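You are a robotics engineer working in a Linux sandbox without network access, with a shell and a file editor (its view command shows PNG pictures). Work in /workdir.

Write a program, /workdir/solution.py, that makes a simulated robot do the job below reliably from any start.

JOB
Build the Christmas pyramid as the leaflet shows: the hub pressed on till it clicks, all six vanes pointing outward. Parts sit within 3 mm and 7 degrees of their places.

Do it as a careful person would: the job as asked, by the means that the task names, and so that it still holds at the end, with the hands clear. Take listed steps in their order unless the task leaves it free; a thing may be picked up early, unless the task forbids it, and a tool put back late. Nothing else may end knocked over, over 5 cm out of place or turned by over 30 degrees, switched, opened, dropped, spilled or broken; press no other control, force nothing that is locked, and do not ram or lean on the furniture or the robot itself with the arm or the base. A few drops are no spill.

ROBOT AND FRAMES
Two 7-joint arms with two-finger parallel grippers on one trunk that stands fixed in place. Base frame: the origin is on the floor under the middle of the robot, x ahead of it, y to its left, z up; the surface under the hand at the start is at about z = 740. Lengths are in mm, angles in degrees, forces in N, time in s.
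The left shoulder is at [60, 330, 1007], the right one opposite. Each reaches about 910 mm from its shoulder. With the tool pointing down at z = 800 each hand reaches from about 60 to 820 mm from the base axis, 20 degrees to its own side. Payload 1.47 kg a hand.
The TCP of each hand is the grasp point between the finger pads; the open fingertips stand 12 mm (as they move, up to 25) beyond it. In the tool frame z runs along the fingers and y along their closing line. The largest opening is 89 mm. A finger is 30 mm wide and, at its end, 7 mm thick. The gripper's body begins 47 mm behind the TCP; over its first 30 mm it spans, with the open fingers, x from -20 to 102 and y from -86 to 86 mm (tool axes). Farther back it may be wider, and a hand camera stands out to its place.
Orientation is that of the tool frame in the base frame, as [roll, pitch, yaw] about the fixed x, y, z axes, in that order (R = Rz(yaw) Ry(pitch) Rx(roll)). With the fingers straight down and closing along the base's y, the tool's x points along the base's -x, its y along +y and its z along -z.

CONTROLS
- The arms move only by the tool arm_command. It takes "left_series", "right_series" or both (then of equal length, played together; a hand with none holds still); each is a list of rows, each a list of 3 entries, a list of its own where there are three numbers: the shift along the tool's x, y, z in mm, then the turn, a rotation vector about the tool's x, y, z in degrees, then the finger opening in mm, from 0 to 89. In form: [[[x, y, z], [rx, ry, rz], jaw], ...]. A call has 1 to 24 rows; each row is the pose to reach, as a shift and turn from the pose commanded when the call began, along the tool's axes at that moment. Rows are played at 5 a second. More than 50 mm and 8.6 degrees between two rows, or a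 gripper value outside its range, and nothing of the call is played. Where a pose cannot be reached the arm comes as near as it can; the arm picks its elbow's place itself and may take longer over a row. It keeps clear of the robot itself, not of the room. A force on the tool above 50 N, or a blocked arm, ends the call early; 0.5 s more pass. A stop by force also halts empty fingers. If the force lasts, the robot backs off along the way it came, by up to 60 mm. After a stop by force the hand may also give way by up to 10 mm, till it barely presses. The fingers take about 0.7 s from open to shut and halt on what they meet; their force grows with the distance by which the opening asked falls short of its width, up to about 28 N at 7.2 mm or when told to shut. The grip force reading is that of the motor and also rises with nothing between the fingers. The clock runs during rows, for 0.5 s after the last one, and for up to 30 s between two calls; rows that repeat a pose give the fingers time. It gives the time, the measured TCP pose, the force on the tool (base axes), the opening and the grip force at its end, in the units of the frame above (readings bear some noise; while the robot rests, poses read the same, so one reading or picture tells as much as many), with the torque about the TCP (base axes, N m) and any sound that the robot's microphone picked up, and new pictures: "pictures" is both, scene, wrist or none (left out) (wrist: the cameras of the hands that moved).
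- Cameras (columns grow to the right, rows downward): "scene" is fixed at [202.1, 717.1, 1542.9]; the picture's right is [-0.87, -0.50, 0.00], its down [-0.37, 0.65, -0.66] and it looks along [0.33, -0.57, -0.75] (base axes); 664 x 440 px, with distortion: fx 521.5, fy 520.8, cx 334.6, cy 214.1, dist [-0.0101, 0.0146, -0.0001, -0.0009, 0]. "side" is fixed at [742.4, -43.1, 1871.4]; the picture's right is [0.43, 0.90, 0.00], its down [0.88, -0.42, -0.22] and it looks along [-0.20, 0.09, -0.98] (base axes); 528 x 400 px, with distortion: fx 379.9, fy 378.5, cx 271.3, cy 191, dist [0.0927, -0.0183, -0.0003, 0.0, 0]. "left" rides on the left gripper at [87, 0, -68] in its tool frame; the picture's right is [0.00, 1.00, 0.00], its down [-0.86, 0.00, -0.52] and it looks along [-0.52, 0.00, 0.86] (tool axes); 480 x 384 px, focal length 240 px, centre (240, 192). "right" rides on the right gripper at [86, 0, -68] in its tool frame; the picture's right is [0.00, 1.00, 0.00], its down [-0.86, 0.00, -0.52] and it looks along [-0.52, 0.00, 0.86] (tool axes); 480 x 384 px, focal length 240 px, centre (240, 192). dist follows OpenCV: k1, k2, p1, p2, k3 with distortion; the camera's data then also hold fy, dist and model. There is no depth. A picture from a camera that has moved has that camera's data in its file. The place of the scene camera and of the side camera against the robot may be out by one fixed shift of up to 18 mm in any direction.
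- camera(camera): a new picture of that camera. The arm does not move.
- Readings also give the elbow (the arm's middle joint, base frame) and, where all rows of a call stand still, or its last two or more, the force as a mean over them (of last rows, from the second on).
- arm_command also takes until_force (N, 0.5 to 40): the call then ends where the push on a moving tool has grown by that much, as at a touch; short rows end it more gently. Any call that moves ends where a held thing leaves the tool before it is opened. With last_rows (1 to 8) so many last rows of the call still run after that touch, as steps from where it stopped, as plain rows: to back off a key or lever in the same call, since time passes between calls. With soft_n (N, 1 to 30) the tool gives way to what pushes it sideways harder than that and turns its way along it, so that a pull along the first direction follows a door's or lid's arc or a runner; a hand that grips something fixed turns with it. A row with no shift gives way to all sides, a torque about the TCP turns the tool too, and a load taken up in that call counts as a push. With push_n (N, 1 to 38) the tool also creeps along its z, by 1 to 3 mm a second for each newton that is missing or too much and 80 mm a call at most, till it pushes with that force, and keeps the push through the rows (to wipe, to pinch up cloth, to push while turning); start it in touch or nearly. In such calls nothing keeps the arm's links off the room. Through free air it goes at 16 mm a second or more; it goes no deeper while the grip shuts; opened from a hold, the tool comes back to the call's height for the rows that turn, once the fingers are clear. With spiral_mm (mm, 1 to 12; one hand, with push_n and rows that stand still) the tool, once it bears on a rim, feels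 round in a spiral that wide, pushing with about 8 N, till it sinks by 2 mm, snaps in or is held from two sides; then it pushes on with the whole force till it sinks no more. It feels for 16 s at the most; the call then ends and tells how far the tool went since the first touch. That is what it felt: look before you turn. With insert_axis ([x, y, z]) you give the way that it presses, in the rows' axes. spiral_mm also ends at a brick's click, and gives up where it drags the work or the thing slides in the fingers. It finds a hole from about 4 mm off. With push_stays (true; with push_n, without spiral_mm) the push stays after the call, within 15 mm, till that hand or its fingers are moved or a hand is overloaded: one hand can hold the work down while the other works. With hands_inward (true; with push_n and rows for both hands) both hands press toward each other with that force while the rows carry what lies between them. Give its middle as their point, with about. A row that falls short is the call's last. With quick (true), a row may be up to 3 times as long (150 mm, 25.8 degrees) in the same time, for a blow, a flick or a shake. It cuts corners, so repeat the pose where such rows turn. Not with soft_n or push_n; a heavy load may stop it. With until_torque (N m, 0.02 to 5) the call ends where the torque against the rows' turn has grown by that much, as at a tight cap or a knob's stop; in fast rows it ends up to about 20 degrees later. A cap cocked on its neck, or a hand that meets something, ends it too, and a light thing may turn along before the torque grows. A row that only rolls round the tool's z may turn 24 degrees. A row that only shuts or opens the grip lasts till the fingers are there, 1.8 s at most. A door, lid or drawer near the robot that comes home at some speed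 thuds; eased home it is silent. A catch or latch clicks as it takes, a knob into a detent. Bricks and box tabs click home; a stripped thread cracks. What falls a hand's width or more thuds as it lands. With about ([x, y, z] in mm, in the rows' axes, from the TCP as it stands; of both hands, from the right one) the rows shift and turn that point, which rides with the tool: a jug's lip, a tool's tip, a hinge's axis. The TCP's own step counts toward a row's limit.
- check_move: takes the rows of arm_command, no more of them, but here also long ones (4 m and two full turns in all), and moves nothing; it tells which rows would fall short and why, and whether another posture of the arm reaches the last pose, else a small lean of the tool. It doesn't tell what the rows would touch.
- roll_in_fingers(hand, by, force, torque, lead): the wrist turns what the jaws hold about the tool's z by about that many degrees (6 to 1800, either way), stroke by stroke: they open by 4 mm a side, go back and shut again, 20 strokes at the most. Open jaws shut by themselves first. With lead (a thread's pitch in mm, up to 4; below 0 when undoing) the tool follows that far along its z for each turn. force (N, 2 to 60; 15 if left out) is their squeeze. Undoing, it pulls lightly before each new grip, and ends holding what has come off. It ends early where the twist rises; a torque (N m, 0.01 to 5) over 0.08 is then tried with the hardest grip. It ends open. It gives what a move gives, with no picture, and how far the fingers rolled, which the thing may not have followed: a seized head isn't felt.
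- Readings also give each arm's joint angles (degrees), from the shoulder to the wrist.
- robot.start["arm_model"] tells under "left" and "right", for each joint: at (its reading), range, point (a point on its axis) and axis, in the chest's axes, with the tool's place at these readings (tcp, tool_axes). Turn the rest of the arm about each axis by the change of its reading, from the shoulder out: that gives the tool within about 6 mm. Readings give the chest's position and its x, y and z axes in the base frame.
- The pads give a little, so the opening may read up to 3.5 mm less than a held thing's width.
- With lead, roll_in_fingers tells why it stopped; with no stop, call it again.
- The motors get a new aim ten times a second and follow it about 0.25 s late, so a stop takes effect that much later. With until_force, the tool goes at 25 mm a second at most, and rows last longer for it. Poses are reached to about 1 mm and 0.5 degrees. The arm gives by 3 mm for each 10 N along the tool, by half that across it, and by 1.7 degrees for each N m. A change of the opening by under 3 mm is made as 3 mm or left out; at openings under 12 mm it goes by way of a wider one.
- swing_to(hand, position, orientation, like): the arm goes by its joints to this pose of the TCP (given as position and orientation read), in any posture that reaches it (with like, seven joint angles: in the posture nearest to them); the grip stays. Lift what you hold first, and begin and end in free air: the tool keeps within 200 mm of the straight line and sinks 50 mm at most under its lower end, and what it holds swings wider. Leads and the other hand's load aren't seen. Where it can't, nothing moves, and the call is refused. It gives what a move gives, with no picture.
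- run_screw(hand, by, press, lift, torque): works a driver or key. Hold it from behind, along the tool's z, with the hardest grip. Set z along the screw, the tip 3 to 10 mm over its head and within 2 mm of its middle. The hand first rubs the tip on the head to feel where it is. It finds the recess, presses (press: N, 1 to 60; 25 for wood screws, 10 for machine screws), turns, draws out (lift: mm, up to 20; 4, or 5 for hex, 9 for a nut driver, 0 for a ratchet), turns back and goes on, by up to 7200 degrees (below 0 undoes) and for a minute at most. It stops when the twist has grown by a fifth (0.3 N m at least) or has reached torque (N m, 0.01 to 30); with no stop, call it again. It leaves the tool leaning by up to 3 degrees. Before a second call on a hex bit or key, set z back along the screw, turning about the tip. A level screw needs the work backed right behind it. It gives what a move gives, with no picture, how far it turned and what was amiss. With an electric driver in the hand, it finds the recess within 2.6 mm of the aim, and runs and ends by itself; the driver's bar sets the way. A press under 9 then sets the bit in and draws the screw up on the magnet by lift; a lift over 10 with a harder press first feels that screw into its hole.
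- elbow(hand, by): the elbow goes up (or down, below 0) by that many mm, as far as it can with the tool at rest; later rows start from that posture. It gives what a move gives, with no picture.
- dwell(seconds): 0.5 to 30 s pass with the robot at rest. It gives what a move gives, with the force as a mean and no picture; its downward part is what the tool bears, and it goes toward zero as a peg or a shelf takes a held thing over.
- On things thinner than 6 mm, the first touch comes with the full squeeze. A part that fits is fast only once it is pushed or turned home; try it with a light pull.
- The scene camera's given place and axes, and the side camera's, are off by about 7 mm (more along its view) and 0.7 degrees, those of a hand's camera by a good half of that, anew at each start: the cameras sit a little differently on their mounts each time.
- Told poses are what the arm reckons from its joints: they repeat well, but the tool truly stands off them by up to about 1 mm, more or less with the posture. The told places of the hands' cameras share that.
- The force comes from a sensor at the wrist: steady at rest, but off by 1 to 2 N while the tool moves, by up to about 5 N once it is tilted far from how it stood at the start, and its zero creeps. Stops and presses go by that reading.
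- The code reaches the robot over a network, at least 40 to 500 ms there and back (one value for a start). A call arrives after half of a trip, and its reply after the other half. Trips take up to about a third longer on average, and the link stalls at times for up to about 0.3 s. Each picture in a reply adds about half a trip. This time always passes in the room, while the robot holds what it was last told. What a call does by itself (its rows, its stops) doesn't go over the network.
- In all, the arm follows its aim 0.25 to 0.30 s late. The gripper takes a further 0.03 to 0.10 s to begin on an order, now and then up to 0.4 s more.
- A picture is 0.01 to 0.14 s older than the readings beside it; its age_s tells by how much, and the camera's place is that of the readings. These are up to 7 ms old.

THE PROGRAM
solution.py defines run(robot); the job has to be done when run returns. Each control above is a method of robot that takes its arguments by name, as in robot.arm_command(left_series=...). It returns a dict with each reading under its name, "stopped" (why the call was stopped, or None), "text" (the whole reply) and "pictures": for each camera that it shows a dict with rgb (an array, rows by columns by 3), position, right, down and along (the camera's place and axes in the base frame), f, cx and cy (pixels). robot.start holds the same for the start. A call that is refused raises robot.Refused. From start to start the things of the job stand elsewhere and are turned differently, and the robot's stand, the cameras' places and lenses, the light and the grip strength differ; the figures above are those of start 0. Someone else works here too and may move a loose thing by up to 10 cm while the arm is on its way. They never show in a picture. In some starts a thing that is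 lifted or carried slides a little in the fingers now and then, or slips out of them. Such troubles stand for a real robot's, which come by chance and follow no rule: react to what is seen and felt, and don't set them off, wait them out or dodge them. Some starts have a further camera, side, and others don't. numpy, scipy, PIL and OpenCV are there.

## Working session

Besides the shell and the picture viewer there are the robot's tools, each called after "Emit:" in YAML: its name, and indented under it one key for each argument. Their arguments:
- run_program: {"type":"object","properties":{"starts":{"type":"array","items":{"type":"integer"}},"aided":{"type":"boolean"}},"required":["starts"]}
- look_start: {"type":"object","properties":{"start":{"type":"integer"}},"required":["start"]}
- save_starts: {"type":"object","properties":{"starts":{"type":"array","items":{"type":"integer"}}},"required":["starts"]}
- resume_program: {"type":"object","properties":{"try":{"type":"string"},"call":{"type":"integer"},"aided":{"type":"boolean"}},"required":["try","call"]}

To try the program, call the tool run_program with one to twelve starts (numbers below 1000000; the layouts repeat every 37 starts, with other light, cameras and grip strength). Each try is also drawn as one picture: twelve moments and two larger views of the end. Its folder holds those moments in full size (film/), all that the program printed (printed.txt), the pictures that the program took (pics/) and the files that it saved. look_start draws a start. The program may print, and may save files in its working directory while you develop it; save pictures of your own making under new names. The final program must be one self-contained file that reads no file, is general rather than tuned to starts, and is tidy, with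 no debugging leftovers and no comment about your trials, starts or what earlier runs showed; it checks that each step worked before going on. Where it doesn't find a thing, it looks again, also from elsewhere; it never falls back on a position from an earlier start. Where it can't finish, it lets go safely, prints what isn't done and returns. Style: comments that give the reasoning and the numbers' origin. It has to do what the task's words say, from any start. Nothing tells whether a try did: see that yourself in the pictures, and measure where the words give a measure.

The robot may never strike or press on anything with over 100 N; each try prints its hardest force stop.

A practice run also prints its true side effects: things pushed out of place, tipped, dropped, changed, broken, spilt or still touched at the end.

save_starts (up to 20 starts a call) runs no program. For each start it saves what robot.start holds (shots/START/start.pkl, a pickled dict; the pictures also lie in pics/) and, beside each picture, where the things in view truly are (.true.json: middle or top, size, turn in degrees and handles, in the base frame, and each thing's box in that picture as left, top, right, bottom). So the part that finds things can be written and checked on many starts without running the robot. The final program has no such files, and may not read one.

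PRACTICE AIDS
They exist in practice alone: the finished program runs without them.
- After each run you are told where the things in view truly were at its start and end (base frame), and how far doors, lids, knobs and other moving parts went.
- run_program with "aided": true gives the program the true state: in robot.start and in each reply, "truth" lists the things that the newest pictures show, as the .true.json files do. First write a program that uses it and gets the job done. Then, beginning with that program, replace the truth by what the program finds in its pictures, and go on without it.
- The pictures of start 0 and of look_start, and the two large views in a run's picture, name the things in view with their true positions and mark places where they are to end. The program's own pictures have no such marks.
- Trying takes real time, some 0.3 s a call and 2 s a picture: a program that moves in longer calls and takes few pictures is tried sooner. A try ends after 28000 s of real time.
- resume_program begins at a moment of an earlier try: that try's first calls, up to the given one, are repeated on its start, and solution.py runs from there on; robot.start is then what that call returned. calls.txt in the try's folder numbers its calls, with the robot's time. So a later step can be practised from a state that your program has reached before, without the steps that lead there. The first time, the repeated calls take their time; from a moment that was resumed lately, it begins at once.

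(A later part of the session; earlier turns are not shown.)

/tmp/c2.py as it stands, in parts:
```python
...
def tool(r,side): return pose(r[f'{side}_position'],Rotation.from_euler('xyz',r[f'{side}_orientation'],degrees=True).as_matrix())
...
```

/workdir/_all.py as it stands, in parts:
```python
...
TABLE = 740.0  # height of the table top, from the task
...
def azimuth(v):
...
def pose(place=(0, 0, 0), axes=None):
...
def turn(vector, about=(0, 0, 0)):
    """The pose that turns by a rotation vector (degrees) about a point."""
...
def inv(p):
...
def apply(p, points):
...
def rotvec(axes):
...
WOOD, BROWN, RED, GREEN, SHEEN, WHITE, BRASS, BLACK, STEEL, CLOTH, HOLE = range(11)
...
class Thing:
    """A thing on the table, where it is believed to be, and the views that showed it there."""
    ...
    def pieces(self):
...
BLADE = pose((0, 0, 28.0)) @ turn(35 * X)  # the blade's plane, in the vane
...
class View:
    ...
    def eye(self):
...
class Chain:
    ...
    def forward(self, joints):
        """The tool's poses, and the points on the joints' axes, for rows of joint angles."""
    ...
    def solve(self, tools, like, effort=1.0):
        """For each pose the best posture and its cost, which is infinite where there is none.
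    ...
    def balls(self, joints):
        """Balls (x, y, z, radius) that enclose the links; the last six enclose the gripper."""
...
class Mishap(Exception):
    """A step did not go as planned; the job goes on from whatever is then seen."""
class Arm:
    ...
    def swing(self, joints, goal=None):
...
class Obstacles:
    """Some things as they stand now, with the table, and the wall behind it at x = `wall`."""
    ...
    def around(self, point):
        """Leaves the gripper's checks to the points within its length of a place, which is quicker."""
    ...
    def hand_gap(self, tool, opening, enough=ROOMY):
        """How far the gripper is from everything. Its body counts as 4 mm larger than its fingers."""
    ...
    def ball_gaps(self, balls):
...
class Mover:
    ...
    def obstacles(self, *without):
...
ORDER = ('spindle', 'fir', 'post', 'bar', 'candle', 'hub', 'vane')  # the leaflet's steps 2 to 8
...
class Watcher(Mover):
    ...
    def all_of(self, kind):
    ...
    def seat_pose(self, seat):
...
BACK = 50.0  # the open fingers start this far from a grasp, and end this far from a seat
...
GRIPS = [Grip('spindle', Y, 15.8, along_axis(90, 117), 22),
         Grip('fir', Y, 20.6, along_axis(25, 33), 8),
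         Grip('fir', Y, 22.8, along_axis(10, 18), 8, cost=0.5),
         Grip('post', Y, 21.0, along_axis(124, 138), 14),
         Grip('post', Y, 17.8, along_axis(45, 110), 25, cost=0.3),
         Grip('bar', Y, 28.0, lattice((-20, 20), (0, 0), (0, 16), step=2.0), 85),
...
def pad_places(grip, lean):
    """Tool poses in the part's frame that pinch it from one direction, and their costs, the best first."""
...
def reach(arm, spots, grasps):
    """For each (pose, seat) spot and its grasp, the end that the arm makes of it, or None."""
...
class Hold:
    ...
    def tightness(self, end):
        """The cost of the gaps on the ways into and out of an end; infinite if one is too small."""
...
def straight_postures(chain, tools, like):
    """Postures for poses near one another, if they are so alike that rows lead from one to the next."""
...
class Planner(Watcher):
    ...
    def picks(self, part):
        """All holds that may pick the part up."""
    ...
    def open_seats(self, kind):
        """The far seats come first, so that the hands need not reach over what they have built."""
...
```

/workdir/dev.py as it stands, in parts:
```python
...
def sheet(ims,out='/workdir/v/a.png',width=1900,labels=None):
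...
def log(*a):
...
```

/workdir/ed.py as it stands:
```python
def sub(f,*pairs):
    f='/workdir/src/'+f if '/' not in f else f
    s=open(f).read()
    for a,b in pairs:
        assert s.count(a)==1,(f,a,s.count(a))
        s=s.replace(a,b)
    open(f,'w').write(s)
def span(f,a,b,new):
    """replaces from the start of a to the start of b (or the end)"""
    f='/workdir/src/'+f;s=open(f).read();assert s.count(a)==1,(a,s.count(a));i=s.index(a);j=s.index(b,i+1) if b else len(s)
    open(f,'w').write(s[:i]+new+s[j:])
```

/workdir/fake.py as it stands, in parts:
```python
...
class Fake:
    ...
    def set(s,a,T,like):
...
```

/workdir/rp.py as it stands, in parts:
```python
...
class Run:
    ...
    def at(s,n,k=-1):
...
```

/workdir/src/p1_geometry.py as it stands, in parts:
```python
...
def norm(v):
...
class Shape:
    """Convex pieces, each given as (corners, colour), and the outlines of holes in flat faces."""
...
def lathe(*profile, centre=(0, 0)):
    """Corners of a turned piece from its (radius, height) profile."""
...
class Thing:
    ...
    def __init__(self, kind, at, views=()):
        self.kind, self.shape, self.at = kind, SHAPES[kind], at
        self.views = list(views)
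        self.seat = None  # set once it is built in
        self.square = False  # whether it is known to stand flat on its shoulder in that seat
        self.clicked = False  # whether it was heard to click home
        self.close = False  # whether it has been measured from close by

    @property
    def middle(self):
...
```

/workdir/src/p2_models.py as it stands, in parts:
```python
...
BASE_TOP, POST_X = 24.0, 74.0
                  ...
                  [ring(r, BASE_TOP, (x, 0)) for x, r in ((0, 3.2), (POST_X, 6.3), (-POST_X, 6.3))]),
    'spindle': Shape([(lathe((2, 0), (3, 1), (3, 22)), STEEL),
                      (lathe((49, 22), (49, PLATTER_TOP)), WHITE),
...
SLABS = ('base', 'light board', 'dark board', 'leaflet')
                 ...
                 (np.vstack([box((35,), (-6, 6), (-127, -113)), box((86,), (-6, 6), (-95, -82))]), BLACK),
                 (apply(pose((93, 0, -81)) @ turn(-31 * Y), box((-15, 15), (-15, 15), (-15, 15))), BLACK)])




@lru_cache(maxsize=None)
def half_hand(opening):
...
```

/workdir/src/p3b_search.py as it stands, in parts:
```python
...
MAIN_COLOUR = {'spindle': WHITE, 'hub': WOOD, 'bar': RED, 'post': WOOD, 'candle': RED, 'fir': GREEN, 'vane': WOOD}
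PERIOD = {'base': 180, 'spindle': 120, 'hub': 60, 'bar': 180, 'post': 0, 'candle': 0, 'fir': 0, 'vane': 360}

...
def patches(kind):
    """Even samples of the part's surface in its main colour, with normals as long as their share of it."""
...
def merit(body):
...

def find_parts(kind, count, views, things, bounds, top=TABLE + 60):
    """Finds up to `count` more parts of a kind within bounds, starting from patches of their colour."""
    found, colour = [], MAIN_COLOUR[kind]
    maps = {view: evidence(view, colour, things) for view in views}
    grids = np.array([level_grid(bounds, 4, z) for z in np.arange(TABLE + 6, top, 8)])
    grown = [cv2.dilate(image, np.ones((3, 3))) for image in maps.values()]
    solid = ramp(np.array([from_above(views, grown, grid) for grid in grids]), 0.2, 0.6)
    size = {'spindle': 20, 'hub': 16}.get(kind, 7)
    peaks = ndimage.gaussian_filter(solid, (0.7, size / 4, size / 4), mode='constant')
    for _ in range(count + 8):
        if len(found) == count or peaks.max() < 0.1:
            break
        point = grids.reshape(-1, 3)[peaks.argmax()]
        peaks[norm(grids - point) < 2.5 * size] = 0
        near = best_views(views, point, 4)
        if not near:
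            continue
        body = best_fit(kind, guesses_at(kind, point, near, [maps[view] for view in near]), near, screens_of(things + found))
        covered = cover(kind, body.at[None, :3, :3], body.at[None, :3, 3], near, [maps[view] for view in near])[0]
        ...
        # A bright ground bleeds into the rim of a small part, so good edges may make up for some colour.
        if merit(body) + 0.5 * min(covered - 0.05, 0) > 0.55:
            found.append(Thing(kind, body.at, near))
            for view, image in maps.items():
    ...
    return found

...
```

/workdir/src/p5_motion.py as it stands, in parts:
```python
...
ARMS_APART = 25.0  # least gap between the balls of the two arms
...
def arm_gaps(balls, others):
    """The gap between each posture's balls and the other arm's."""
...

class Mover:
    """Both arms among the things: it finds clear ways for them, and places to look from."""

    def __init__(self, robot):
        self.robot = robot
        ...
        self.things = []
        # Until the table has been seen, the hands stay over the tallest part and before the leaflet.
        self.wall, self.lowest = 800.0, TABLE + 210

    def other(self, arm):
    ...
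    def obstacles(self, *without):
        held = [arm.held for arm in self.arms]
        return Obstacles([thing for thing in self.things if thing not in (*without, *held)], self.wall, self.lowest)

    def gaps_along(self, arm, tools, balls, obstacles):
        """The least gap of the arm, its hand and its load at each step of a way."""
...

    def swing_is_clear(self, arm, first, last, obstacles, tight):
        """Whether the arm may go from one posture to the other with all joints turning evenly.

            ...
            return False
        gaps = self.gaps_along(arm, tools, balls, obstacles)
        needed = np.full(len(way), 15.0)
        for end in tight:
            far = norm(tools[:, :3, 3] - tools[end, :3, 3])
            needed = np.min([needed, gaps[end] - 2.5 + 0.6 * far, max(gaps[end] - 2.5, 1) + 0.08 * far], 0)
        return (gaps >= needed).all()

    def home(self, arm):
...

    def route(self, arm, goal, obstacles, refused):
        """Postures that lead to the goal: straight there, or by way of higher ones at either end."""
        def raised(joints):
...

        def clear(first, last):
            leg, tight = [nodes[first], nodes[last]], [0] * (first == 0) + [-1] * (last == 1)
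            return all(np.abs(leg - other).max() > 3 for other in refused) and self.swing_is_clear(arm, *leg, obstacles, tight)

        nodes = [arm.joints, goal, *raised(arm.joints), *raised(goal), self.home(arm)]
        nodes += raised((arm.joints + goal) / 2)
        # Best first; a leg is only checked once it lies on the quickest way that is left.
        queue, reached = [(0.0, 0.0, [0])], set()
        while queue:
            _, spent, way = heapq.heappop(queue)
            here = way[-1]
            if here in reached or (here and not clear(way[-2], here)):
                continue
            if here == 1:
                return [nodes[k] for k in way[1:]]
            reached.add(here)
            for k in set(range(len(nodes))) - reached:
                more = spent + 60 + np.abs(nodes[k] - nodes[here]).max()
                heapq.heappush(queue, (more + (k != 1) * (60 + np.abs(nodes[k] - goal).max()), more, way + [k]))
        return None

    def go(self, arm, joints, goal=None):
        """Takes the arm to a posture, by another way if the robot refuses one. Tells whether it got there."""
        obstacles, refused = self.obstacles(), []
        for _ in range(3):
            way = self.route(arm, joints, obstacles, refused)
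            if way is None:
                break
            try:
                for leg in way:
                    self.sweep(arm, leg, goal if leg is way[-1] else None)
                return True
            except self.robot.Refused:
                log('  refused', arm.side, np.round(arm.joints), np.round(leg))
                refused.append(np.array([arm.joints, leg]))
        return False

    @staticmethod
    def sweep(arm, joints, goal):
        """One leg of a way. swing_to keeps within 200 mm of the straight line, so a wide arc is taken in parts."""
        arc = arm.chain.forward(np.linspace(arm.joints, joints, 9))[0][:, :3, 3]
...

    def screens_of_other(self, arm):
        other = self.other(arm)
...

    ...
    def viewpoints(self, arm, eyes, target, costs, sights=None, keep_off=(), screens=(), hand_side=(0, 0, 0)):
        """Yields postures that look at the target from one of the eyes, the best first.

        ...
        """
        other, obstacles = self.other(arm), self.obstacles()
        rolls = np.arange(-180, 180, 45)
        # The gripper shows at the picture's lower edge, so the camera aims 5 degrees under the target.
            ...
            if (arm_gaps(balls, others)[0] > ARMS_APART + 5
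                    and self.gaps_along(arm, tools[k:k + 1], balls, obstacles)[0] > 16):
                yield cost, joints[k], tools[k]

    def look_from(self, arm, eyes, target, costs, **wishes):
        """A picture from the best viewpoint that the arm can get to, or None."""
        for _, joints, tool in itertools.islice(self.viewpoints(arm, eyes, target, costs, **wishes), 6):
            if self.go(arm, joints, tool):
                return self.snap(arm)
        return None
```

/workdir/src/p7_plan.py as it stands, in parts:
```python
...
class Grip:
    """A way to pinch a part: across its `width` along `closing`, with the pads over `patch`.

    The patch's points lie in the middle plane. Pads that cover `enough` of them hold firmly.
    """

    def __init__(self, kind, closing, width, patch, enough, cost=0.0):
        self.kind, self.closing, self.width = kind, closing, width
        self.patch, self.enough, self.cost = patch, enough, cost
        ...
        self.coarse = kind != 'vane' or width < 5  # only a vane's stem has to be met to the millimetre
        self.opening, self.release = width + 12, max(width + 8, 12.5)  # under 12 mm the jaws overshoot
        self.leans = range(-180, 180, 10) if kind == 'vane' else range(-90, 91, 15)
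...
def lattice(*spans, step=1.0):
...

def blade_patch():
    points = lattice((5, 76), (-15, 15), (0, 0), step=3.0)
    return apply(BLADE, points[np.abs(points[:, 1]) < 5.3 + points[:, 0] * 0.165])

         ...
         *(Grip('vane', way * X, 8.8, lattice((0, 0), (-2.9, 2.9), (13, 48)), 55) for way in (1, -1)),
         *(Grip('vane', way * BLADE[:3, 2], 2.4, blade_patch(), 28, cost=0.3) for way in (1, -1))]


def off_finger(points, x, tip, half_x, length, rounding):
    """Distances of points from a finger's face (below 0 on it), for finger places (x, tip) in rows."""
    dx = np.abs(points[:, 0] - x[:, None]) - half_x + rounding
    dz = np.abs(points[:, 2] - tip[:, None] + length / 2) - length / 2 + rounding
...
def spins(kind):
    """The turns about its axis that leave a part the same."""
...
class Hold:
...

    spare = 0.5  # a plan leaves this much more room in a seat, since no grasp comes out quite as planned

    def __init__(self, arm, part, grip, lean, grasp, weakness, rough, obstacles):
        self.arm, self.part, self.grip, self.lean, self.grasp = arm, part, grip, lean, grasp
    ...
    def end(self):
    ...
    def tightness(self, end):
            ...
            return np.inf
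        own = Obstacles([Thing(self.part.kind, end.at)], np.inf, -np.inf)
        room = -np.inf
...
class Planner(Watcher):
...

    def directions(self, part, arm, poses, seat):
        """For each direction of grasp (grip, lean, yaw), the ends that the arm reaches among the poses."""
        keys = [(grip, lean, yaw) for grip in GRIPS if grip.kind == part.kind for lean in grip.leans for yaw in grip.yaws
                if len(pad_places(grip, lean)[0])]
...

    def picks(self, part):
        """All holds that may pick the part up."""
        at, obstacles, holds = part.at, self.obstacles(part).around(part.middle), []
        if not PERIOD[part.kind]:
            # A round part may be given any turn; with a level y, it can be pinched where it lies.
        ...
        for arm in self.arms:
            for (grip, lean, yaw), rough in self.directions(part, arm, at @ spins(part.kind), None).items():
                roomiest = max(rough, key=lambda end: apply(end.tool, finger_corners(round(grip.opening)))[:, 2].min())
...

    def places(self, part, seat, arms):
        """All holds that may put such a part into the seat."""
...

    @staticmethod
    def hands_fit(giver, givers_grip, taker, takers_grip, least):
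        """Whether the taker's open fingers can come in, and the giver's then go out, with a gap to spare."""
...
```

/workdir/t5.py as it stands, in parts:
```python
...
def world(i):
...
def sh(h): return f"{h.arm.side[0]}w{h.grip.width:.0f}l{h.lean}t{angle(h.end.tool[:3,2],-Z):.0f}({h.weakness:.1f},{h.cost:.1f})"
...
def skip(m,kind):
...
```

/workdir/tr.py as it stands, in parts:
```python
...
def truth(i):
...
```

```bash
cd /workdir && export OMP_NUM_THREADS=1 OPENBLAS_NUM_THREADS=1; cat > a.py <<'E'
from t5 import *
g=[g for g in GRIPS if g.kind=='candle'][0]
for i in (23,3,1):
    m=world(i)
    for k in ORDER[:4]: skip(m,k)
    part=m.all_of('candle')[0];s=m.open_seats('candle')[0];at=m.seat_pose(s);ob=m.obstacles(part).around(at[:3,3])
    out=[]
    for arm in m.arms:
        for lean in range(-110,111,5):
            tools,cost=pad_places(g,lean)
            if not len(tools): continue
            # highest and best grasps
            ks={0,int(np.argmin(np.where(cost<cost[0]+1.5,-tools[:,2,3],99)))}
            for k in ks:
                T=np.array([at@turn(y*Z)@tools[k] for y in range(0,360,5)])
                j,c=arm.chain.solve(T,arm.joints,0.3)
                for t,jj,cc in zip(T,j,c):
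                    if np.isfinite(cc):
                        gap=ob.hand_gap(t,g.release)
                        if gap>-3:
                            bg=ob.ball_gaps(arm.chain.balls(jj)[:,:-6]).min()
                            up=straight_postures(arm.chain,[t,pose(-BACK*t[:3,2])@t,pose(59*Z)@t],jj) is not None
                            out.append((round(gap,1),arm.side[0],lean,round(azimuth(t[:3,0])),round(cost[k],1),round(cc,1),round(bg),up,round(min(ob.hand_gap(pose(h*Z)@t,g.width) for h in (4,14,28,59)),1)))
    print(i,len(out))
    good=sorted([o for o in out if o[6]>-8],reverse=True)
    for o in good[:4]+[o for o in good if o[7]][:6]: print('   ',o)
E
python a.py; cat v/p2.txt v/p3.txt | grep -E "NONE|MISSING|Error" | sed -E 's/^([0-9]+ [a-z]+) .*(NONE|MISSING)/\1 \2/' | cut -c1-250
```

```text
23 209
    (np.float64(10.1), 'r', 60, 98, np.float64(1.3), np.float64(1.5), 20, True, np.float64(6.0))
    (np.float64(10.1), 'r', -60, -82, np.float64(1.3), np.float64(1.5), 20, True, np.float64(6.0))
    (np.float64(8.9), 'r', 65, 98, np.float64(1.3), np.float64(1.7), 20, True, np.float64(6.8))
    (np.float64(8.7), 'r', -50, -82, np.float64(0.0), np.float64(1.3), 20, True, np.float64(3.6))
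    (np.float64(10.1), 'r', 60, 98, np.float64(1.3), np.float64(1.5), 20, True, np.float64(6.0))
    (np.float64(10.1), 'r', -60, -82, np.float64(1.3), np.float64(1.5), 20, True, np.float64(6.0))
    (np.float64(8.9), 'r', 65, 98, np.float64(1.3), np.float64(1.7), 20, True, np.float64(6.8))
    (np.float64(8.7), 'r', -50, -82, np.float64(0.0), np.float64(1.3), 20, True, np.float64(3.6))
    (np.float64(8.6), 'r', 50, 98, np.float64(0.0), np.float64(1.3), 20, True, np.float64(3.6))
    (np.float64(8.3), 'l', 85, -92, np.float64(1.1), np.float64(2.1), 20, True, np.float64(1.9))
3 198
    (np.float64(10.1), 'r', 60, 94, np.float64(1.3), np.float64(1.4), 20, True, np.float64(6.0))
    (np.float64(10.1), 'r', -60, -86, np.float64(1.3), np.float64(1.4), 20, True, np.float64(6.0))
    (np.float64(9.2), 'l', 5, 4, np.float64(1.3), np.float64(1.7), 20, False, np.float64(11.4))
    (np.float64(9.2), 'l', 5, -1, np.float64(1.3), np.float64(1.7), 20, False, np.float64(12.9))
    (np.float64(10.1), 'r', 60, 94, np.float64(1.3), np.float64(1.4), 20, True, np.float64(6.0))
    (np.float64(10.1), 'r', -60, -86, np.float64(1.3), np.float64(1.4), 20, True, np.float64(6.0))
    (np.float64(8.9), 'r', 65, 94, np.float64(1.3), np.float64(1.4), 20, True, np.float64(6.8))
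    (np.float64(8.7), 'r', -50, -86, np.float64(0.0), np.float64(1.4), 20, True, np.float64(3.6))
    (np.float64(8.6), 'r', 50, 94, np.float64(0.0), np.float64(1.4), 20, True, np.float64(3.6))
    (np.float64(7.8), 'r', 55, 94, np.float64(1.4), np.float64(1.4), 20, True, np.float64(4.7))
1 1
    (np.float64(-0.5), 'l', 75, -82, np.float64(1.5), np.float64(3.1), 20, True, np.float64(-4.8))
    (np.float64(-0.5), 'l', 75, -82, np.float64(1.5), np.float64(3.1), 20, True, np.float64(-4.8))
12 post MISSING
12 vane NONE 1s [596. -19. 750.] t85 y-1.0 picks 0
16 vane NONE 2s [810.  40. 750.] t86 y-1.0 picks 0 [ 636. -216.  750.] t86 y-1.0 picks 0 [ 765. -515.  752.] t87 y-1.0 picks 0
18 candle NONE 1s [567. 369. 782.] t0 y0.0 picks 98
18 vane NONE 0s [ 784. -121.  751.] t86 y-1.0 picks 0
25 spindle MISSING
25 vane NONE 1s [ 645. -427.  750.] t87 y-1.0 picks 0
```

```bash
cd /workdir && export OMP_NUM_THREADS=1 OPENBLAS_NUM_THREADS=1; cat > top.py <<'E'
from t5 import *
def topview(m,marks=(),sc=0.55):
    im=np.full((int(800*sc),int(1250*sc),3),(110,150,100),np.uint8)
    def px(p): return np.c_[(600-p[:,1])*sc,(1030-p[:,0])*sc].astype(np.int32)
    col={WOOD:(140,200,230),BROWN:(40,60,100),RED:(40,40,200),GREEN:(20,90,20),WHITE:(240,240,240),BRASS:(30,200,230),STEEL:(150,150,150)}
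    P=[(c,k,t) for t in m.things for c,k in zip(t.pieces(),t.shape.colours)]
    for c,k,t in sorted(P,key=lambda x:x[0][:,2].max()):
        h=cv2.convexHull(px(c));cv2.fillConvexPoly(im,h,(255,0,255) if t in marks else col[k]);cv2.polylines(im,[h],True,(0,0,0),1)
    for a in m.arms: cv2.circle(im,tuple(px(a.chain.shoulder[None])[0].tolist()),int(712*sc),(255,255,255),1)
    return im
if __name__=='__main__':
    ims=[];L=[]
    for i in map(int,sys.argv[1:]):
        m=world(i)
        for k in ORDER[:6]: skip(m,k)
        bad=[v for v in m.all_of('vane') if v.tilt>60 and not any(h.end for h in m.picks(v))]
        ims.append(topview(m,bad,0.5));L.append(i)
    sheet(ims,labels=L)
E
python top.py 1 8 12 16 18 25
```

```text
(no output)
```

View /workdir/v/a.png

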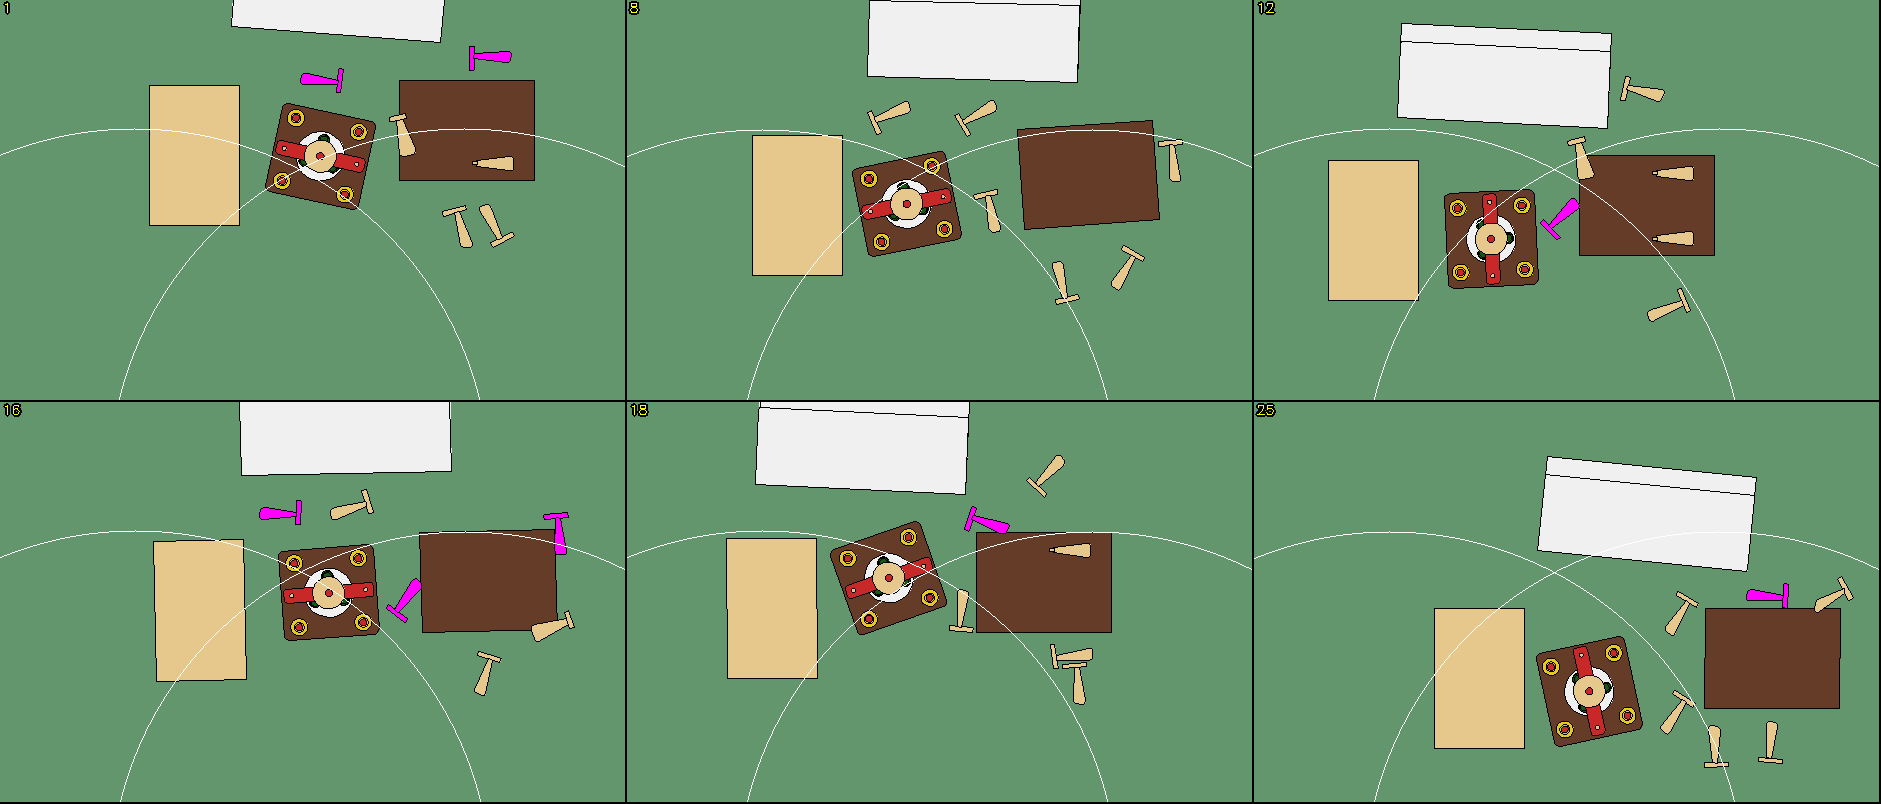

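```bash
cd /workdir && export OMP_NUM_THREADS=1 OPENBLAS_NUM_THREADS=1; python - <<'E'
from ed import *
sub('p7_plan.py',
("""    The patch's points lie in the middle plane. Pads that cover `enough` of them hold firmly.
    \"\"\"

    def __init__(self, kind, closing, width, patch, enough, cost=0.0):""",
"""    The patch's points lie in the middle plane. Pads that cover `enough` of them hold firmly.
    The fingers come with `play` mm to spare.
    \"\"\"

    def __init__(self, kind, closing, width, patch, enough, cost=0.0, play=12.0):"""),
("self.opening, self.release = width + 12,","self.opening, self.release = width + play,"),
("""def blade_patch():
    points = lattice((5, 76), (-15, 15), (0, 0), step=3.0)
""","""def blade_patch(along=(5, 76), across=(-15, 15)):
    points = lattice(along, across, (0, 0), step=3.0)
"""),
("""28, cost=0.3) for way in (1, -1))]
""","""28, cost=0.3) for way in (1, -1))]
# A lying vane's blade stands up at 55 degrees. Fingers that cannot get square to it may take its
# upper edge at a slant; the light vane then rolls into line as they shut.
EDGE_GRIPS = [Grip('vane', way * BLADE[:3, 2], 2.4, blade_patch((40, 76), across), 20, play=22)
              for way in (1, -1) for across in ((3, 15), (-15, -3))]
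"""),
("""    spare = 0.5  # a plan leaves this much more room in a seat, since no grasp comes out quite as planned
""","""    spare = 0.5  # a plan leaves this much more room in a seat, since no grasp comes out quite as planned
    roll = np.eye(4)  # how the part turns, in its own frame, while the fingers shut
"""),
("own = Obstacles([Thing(self.part.kind, end.at)], np.inf, -np.inf)","own = Obstacles([Thing(self.part.kind, end.at @ inv(self.roll))], np.inf, -np.inf)"),
("""    def directions(self, part, arm, poses, seat):""","""    @staticmethod
    def directions(part, arm, poses, seat, grips=GRIPS):"""),
("for grip in GRIPS if grip.kind == part.kind for lean","for grip in grips if grip.kind == part.kind for lean"),
("""    def picks(self, part):
        \"\"\"All holds that may pick the part up.\"\"\"
        at, obstacles, holds = part.at, self.obstacles(part).around(part.middle), []
""","""    def picks(self, part, grips=GRIPS, roll=np.eye(4)):
        \"\"\"All holds that may pick the part up.\"\"\"
        at, obstacles, holds = part.at @ roll, self.obstacles(part).around(part.middle), []
"""),
("self.directions(part, arm, at @ spins(part.kind), None).items()","self.directions(part, arm, at @ spins(part.kind), None, grips).items()"),
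("""    def places(self, part, seat, arms):""","""    def slanted_picks(self, part):
        \"\"\"The holds that take a lying vane by the upper edge of its blade.\"\"\"
        holds = []
        for grip, degrees in itertools.product(EDGE_GRIPS * (part.kind == 'vane'), range(-48, 49, 12)):
            edge = grip.patch.mean(0)
            if apply(part.at, edge)[2] > apply(part.at, (edge[0], 0, BLADE[2, 3]))[2]:
                roll = turn(degrees * X, edge)
                for hold in self.picks(part, [grip], roll):
                    hold.roll, hold.weakness = roll, hold.weakness + abs(degrees) / 25
                    holds.append(hold)
        return holds

    def places(self, part, seat, arms):"""))
E
cat > a.py <<'E'
from t5 import *
for i in map(int,sys.argv[1:]):
    m=world(i);m0=world(i)
    for k in ORDER[:6]: skip(m,k)
    for v,v0 in zip(m.all_of('vane'),m0.all_of('vane')):
        if v.tilt>60 and not any(h.end for h in m.picks(v)):
            t0=time.time();hs=m.slanted_picks(v);ok=sorted([h for h in hs if h.end],key=lambda h:h.weakness+h.cost)
            print(i,np.round(v.middle),'early',sum(1 for h in m0.picks(v0) if h.end),'slanted',len(ok),'of',len(hs),[sh(h)+' r%.0f'%rotvec(h.roll)[0] for h in ok[:2]],'%.0fs'%(time.time()-t0),flush=True)
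E
python a.py 1 8 12 7 > v/p0.txt 2>&1 & python a.py 16 18 25; wait; cat v/p0.txt
```

```text
16 [810.  40. 750.] early 14 slanted 0 of 0 [] 0s
16 [ 636. -216.  750.] early 0 slanted 27 of 288 ['rw2l-180t7(3.0,1.6) r-36', 'rw2l-180t7(3.1,1.6) r-36'] 2s
16 [ 765. -515.  752.] early 0 slanted 6 of 53 ['rw2l-170t4(3.5,0.8) r-36', 'rw2l-170t4(4.1,1.0) r-36'] 0s
18 [ 784. -121.  751.] early 15 slanted 0 of 14 [] 1s
25 [ 645. -427.  750.] early 0 slanted 164 of 961 ['rw2l170t14(1.8,0.2) r-24', 'rw2l-170t14(1.8,0.2) r-24'] 4s
1 [873. -43. 751.] early 4 slanted 0 of 0 [] 0s
1 [ 913. -380.  753.] early 0 slanted 5 of 126 ['rw2l-180t38(1.1,1.4) r0', 'rw2l-180t38(0.9,1.7) r0'] 0s
12 [596. -19. 750.] early 0 slanted 169 of 736 ['lw2l170t28(2.0,1.0) r-12', 'rw2l-180t17(2.1,1.0) r-24'] 5s
```

```bash
cd /workdir && export OMP_NUM_THREADS=1 OPENBLAS_NUM_THREADS=1; cat > a.py <<'E'
from t5 import *
m=world(23)
for k in ORDER[:4]: skip(m,k)
part=m.all_of('candle')[0];s=m.open_seats('candle')[0]
pl=[h for h in m.places(part,s,m.arms[1:]) if h.lean in(-60,-45)]
for h in pl:
    ends=reach(h.arm,[(e.at,e.seat) for e in h.rough],h.grasp);o=[]
    for e in ends:
        if e:
            g=h.obstacles.hand_gap(e.tool,h.grip.release,8)
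            if g>0: o.append((round(azimuth(e.tool[:3,0])),round(g,1),round(min(h.obstacles.hand_gap(pose(z*Z)@e.tool,h.grip.width,8) for z in (4,14,28,59)),1),round(h.obstacles.hand_gap(pose(50*e.way_out)@e.tool,h.grip.release,8),1),round(h.tightness(e),1)))
    print(h.lean,np.round(h.grasp[:3,3]),round(h.weakness,1),len(h.rough),[tuple(map(float,x)) for x in o])
E
python a.py
```

```text
-60 [-12.   0.  59.] 0.0 10 [(-92.0, 1.9, 0.1, 6.3, inf)]
-60 [-12.   0.  48.] 0.0 10 []
-60 [-12.   0.  52.] 0.0 10 []
-60 [-12.   0.  43.] 0.0 10 []
-60 [-12.   0.  36.] 0.0 10 []
-60 [-9.  0. 57.] 0.1 10 []
-60 [-6.  0. 42.] 0.1 10 []
-60 [-4.  0. 29.] 0.2 10 []
-45 [-9.  0. 61.] 0.0 10 [(-92.0, 2.7, -3.8, 0.3, inf)]
-45 [-10.   0.  57.] 0.1 10 [(-92.0, 2.7, -2.7, 0.4, inf)]
-45 [-10.   0.  46.] 0.1 10 []
-45 [-10.   0.  51.] 0.1 10 [(-92.0, 0.5, -2.1, 0.8, inf)]
-45 [-10.   0.  40.] 0.1 10 []
-45 [-6.  0. 64.] 0.1 10 [(-92.0, 2.2, -3.8, -0.0, inf)]
-45 [-4.  0. 54.] 0.1 10 [(-92.0, 2.7, -3.6, -0.1, inf)]
-45 [-7.  0. 31.] 0.1 10 []
```

```bash
cd /workdir && export OMP_NUM_THREADS=1 OPENBLAS_NUM_THREADS=1; cat > a.py <<'E'
from t5 import *
y=float(sys.argv[1])
for x in (600,630,660,690,720,750):
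    o=[]
    for yaw in range(0,180,15):
        m=world(23);m.things=[t for t in m.things if t.kind in('base','leaflet')];m.wall=1200
        m.all_of('base')[0].at=pose((x,y,TABLE))@turn(yaw*Z);m.all_of('leaflet')[0].at=pose((max(834,x+190),y,TABLE))
        for k in ORDER[:4]: skip(m,k)
        part=Thing('candle',np.eye(4));w=0
        for s in m.open_seats('candle')[:2]:
            pl=sorted(m.places(part,s,m.arms),key=lambda h:h.weakness+h.least)
            best=next((h for h in pl if h.end),None);w=max(w,best.cost+best.weakness if best else 9)
        o.append('%.1f'%w if w<9 else ' - ')
    print(y,x,*o,flush=True)
E
python a.py 0 > v/p0.txt 2>&1 & python a.py -100; wait; cat v/p0.txt; python - <<'E'
from tr import truth
import numpy as np
o=[]
for i in range(37):
    b=[t for t in truth(i) if t['name']=='pyramid base']
    if b: o.append(f"{i}:{b[0]['centre'][0]:.0f},{b[0]['centre'][1]:.0f},{b[0].get('yaw',b[0].get('turn',0))%180:.0f}")
print(*o)
E
```

```text
-100.0 600 1.3 1.3 1.3 1.3 1.3 1.3 1.3 1.3 1.3 1.3 1.3 1.3
-100.0 630 1.3 1.3 1.3 1.3 2.3 2.6 3.4 2.1 2.8 2.9 2.7 2.2
-100.0 660 2.4 1.1 1.4 1.3 2.6  -  2.7 2.3  -  2.0 1.3 2.5
-100.0 690 0.8 1.4 1.0 2.5  -   -  2.5  -   -  3.7 1.6 2.4
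-100.0 720 3.1 1.5 2.3 2.5  -   -  3.7  -   -   -  3.1 1.4
-100.0 750 2.8 1.9 1.9  -   -   -   -   -   -   -   -  2.3
0.0 600 1.3 1.3 1.3 1.4 2.7 1.4 1.3 1.4 2.7 1.4 1.3 1.3
0.0 630 0.7 1.3 1.3 1.4 2.5 3.0 2.4 2.9 2.6 1.3 1.3 1.3
0.0 660 0.7 0.8 1.3 2.3 2.6 3.8 1.0 3.8 2.5 2.5 1.3 0.8
0.0 690 0.8 0.8 1.9 1.9  -   -  1.7  -   -  1.8 1.9 0.8
0.0 720 0.8 1.4 1.6 3.7  -   -  3.4  -   -  3.7 1.5 1.4
0.0 750 0.9 1.5 2.8  -   -   -   -   -   -   -  2.7 1.4
0:608,77,86 1:716,-42,78 2:538,-6,158 3:645,13,69 4:660,-16,167 5:627,-30,159 6:654,-28,94 7:602,112,94 8:622,41,101 9:485,157,173 10:560,43,89 11:530,46,90 12:552,125,3 13:565,-132,93 14:531,39,91 15:673,74,89 16:648,-58,94 17:639,-103,88 18:678,76,109 19:669,-7,178 20:469,47,90 21:588,0,90 22:491,-101,140 23:650,-80,73 24:608,7,1 25:451,-70,13 26:673,0,175 27:497,-35,89 28:693,-92,178 29:584,59,178 30:641,0,119 31:684,-17,71 32:657,31,3 33:553,-64,96 34:691,-48,65 35:626,36,98 36:461,-74,88
```

```bash
cd /workdir && cp -r src /tmp/src_015 && python - <<'E'
from ed import *
# ---- motion
sub('p5_motion.py',
("""class Mover:
""","""def best_way(nodes, clear):
    \"\"\"The quickest way from the first posture to the second by way of others, or None.

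    A leg is only checked once it lies on the quickest way that is left.
    \"\"\"
    queue, reached = [(0.0, 0.0, [0])], set()
    while queue:
        _, spent, way = heapq.heappop(queue)
        here = way[-1]
        if here in reached or (here and not clear(nodes[way[-2]], nodes[here])):
            continue
        if here == 1:
            return [nodes[k] for k in way[1:]]
        reached.add(here)
        for k in set(range(len(nodes))) - reached:
            more = spent + 60 + np.abs(nodes[k] - nodes[here]).max()
            heapq.heappush(queue, (more + (k != 1) * (60 + np.abs(nodes[k] - nodes[1]).max()), more, way + [k]))
    return None


def grown_way(chain, start, goal, home, clear):
    \"\"\"Grows trees of random legs from both ends of a way, mostly homeward, till one leg joins them.\"\"\"
    random, trees = np.random.default_rng(0), ([[start]], [[goal]])
    for order in (1, -1) * 300:
        mine, others = trees[::order]
        branch = mine[random.integers(len(mine))]
        step = random.uniform(0, 0.4) * (home - branch[-1]) + random.uniform(3, 18) * random.normal(size=7) * (1, 1, 1, 1, 2, 2, 2)
        node = np.clip(branch[-1] + step, chain.low, chain.high)
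        if clear(*(branch[-1], node)[::order]):
            mine.append(branch + [node])
            first, second = (mine[-1], min(others, key=lambda other: norm(other[-1] - node)))[::order]
            if clear(first[-1], second[-1]):
                return best_way([start, goal, *first[1:], *second[1:]], clear)
    return None


class Mover:
"""),
("""        # Until the table has been seen, the hands stay over the tallest part and before the leaflet.
        self.wall, self.lowest = 800.0, TABLE + 210
""","""        self.wall = 800.0  # until the table has been seen, the hands stay well before the leaflet
        self.keep_over = None  # while things may be anywhere, the hands stay over this height
"""),
("""        return Obstacles([thing for thing in self.things if thing not in (*without, *held)], self.wall, self.lowest)
""","""        return Obstacles([thing for thing in self.things if thing not in (*without, *held)], self.wall)

    def barriers(self):
        return [self.obstacles()] + ([Obstacles([], np.inf, self.keep_over)] if self.keep_over else [])
"""),
("def swing_is_clear(self, arm, first, last, obstacles, tight):","def swing_is_clear(self, arm, first, last, barriers, tight):"),
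("""        gaps = self.gaps_along(arm, tools, balls, obstacles)
        needed = np.full(len(way), 15.0)
        for end in tight:
            far = norm(tools[:, :3, 3] - tools[end, :3, 3])
            needed = np.min([needed, gaps[end] - 2.5 + 0.6 * far, max(gaps[end] - 2.5, 1) + 0.08 * far], 0)
        return (gaps >= needed).all()
""","""        for obstacles in barriers:
            gaps, needed = self.gaps_along(arm, tools, balls, obstacles), np.full(len(way), 15.0)
            for end in tight:
                far = norm(tools[:, :3, 3] - tools[end, :3, 3])
                needed = np.min([needed, gaps[end] - 2.5 + 0.6 * far, max(gaps[end] - 2.5, 1) + 0.08 * far], 0)
            if (gaps < needed).any():
                return False
        return True
"""),
("def route(self, arm, goal, obstacles, refused):","def route(self, arm, goal, refused, thorough):"),
("other, obstacles = self.other(arm), self.obstacles()\n        rolls","other, barriers = self.other(arm), self.barriers()\n        rolls"),
("and self.gaps_along(arm, tools[k:k + 1], balls, obstacles)[0] > 16):","and all(self.gaps_along(arm, tools[k:k + 1], balls, obstacles)[0] > 16 for obstacles in barriers)):"),
("""        for _, joints, tool in itertools.islice(self.viewpoints(arm, eyes, target, costs, **wishes), 6):
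            if self.go(arm, joints, tool):
""","""        best = list(itertools.islice(self.viewpoints(arm, eyes, target, costs, **wishes), 6))
        for k, (_, joints, tool) in enumerate(best + best[:1]):
            if self.go(arm, joints, tool, thorough=k == len(best)):
"""))
span('p5_motion.py',"        def clear(first, last):\n            leg, tight","    def screens_of_other",'''        def clear(first, last):
            return (all(np.abs(np.array([first, last]) - leg).max() > 3 for leg in refused)
                    and self.swing_is_clear(arm, first, last, barriers, [0] * (first is start) + [-1] * (last is goal)))

        start, home, barriers = arm.joints, self.home(arm), self.barriers()
        way = best_way([start, goal, *raised(start), *raised(goal), home, *raised((start + goal) / 2)], clear)
        return way or (grown_way(arm.chain, start, goal, home, clear) if thorough else None)

    def go(self, arm, joints, goal=None, thorough=True):
        """Takes the arm to a posture. Tells whether it got there.

        A way that the robot refuses is tried in shorter parts, and then another way is.
        """
        refused = []
        for attempt in range(4):
            way = self.route(arm, joints, refused, thorough)
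            if way is None:
                break
            try:
                for leg in way:
                    self.sweep(arm, leg, goal if leg is way[-1] else None, 3 if attempt else 1)
                return True
            except self.robot.Refused:
                log('  refused', arm.side, np.round(arm.joints), np.round(leg))
                refused += [np.array([arm.joints, leg])] * bool(attempt)
        return False

    @staticmethod
    def sweep(arm, joints, goal, least_parts):
        """One leg of a way, in parts: swing_to keeps within 200 mm of the straight line, and shuns half turns."""
        arc = arm.chain.forward(np.linspace(arm.joints, joints, 9))[0][:, :3, 3]
        bulge = norm(arc - np.linspace(arc[0], arc[-1], 9)).max()
        parts = max(least_parts, 1 + int(bulge / 140), 1 + int(np.abs(joints - arm.joints).max() / 130))
        for k, step in enumerate(np.linspace(arm.joints, joints, parts + 1)[1:]):
            arm.swing(step, goal if k == parts - 1 else None)
            if arm.stopped:
                raise Mishap(f'the {arm.side} arm was stopped on its way: {arm.stopped}')

    def travel(self, arm, joints, goal=None, others_yield=True):
        """As go; the other arm makes way if it has to."""
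        if not self.go(arm, joints, goal, thorough=False):
            if others_yield:
                self.park(self.other(arm))
            if not self.go(arm, joints, goal):
                raise Mishap(f'the {arm.side} arm finds no clear way')

    def park(self, arm):
        """Sends the arm home; if the other one bars its way, that goes first. Tells whether it moved."""
        home, other = self.home(arm), self.other(arm)
        if np.abs(arm.joints - home).max() < 10:
            return False
        return self.go(arm, home) or (self.go(other, self.home(other)) and self.go(arm, home))

    def make_room(self, arm, postures):
        other = self.other(arm)
        if arm_gaps(arm.chain.balls(postures), other.chain.balls(other.joints)).min() < ARMS_APART + 10:
            self.park(other)

''')
# ---- search
sub('p3b_search.py',
("""def find_parts(kind,""","""def overlap(kind, at, thing):
    \"\"\"The share of a part's surface that lies on or in another thing.\"\"\"
    return (thing.shape.gaps(apply(inv(thing.at) @ at, patches(kind)[0])).min(1) < 1.5).mean()


def find_parts(kind,"""),
("""        if merit(body) + 0.5 * min(covered - 0.05, 0) > 0.55:
""","""        if (merit(body) + 0.5 * min(covered - 0.05, 0) > 0.55
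                and all(overlap(kind, body.at, thing) < 0.35 for thing in things + found if thing.kind not in SLABS)):
"""),
("PERIOD = {'base': 180, 'spindle'","PERIOD = {'base': 180, 'cup': 0, 'spindle'"))
sub('p2_models.py',
("    'spindle': Shape([","    'cup': Shape([(lathe((9.8, BASE_TOP + 2.8), (9.8, 40)), BRASS)]),  # one of the base's, as a handle\n    'spindle': Shape(["),
("""BLACK)])




@lru""","""BLACK)])


@lru"""))
sub('p1_geometry.py',
("""        self.close = False  # whether it has been measured from close by
""","""        self.close = False  # whether it has been measured from close by
        self.stays_free = False  # whether it is known that the growing pyramid will not shut it in
"""))
E
grep -n "lowest" src/*.py rp.py t4.py t5.py
```

```text
src/p2_models.py:2:# lowest face, and its z points up as it sits in the finished pyramid.
src/p5_motion.py:13:    def __init__(self, things, wall, lowest=TABLE):
src/p5_motion.py:14:        self.wall, self.lowest = wall, lowest
src/p5_motion.py:31:        gaps = np.minimum(columns[2] - self.lowest, self.wall - columns[0])
src/p6_stock.py:205:        self.lowest = TABLE
rp.py:45:        m.table=st['table'];m.lowest=TABLE;m.wall=m.table[1,0]-10
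t5.py:6:    m.things=[Thing(k,a) for k,a in w['things']];m.table=w['table'];m.lowest=TABLE;m.wall=m.table[1,0]-10
```

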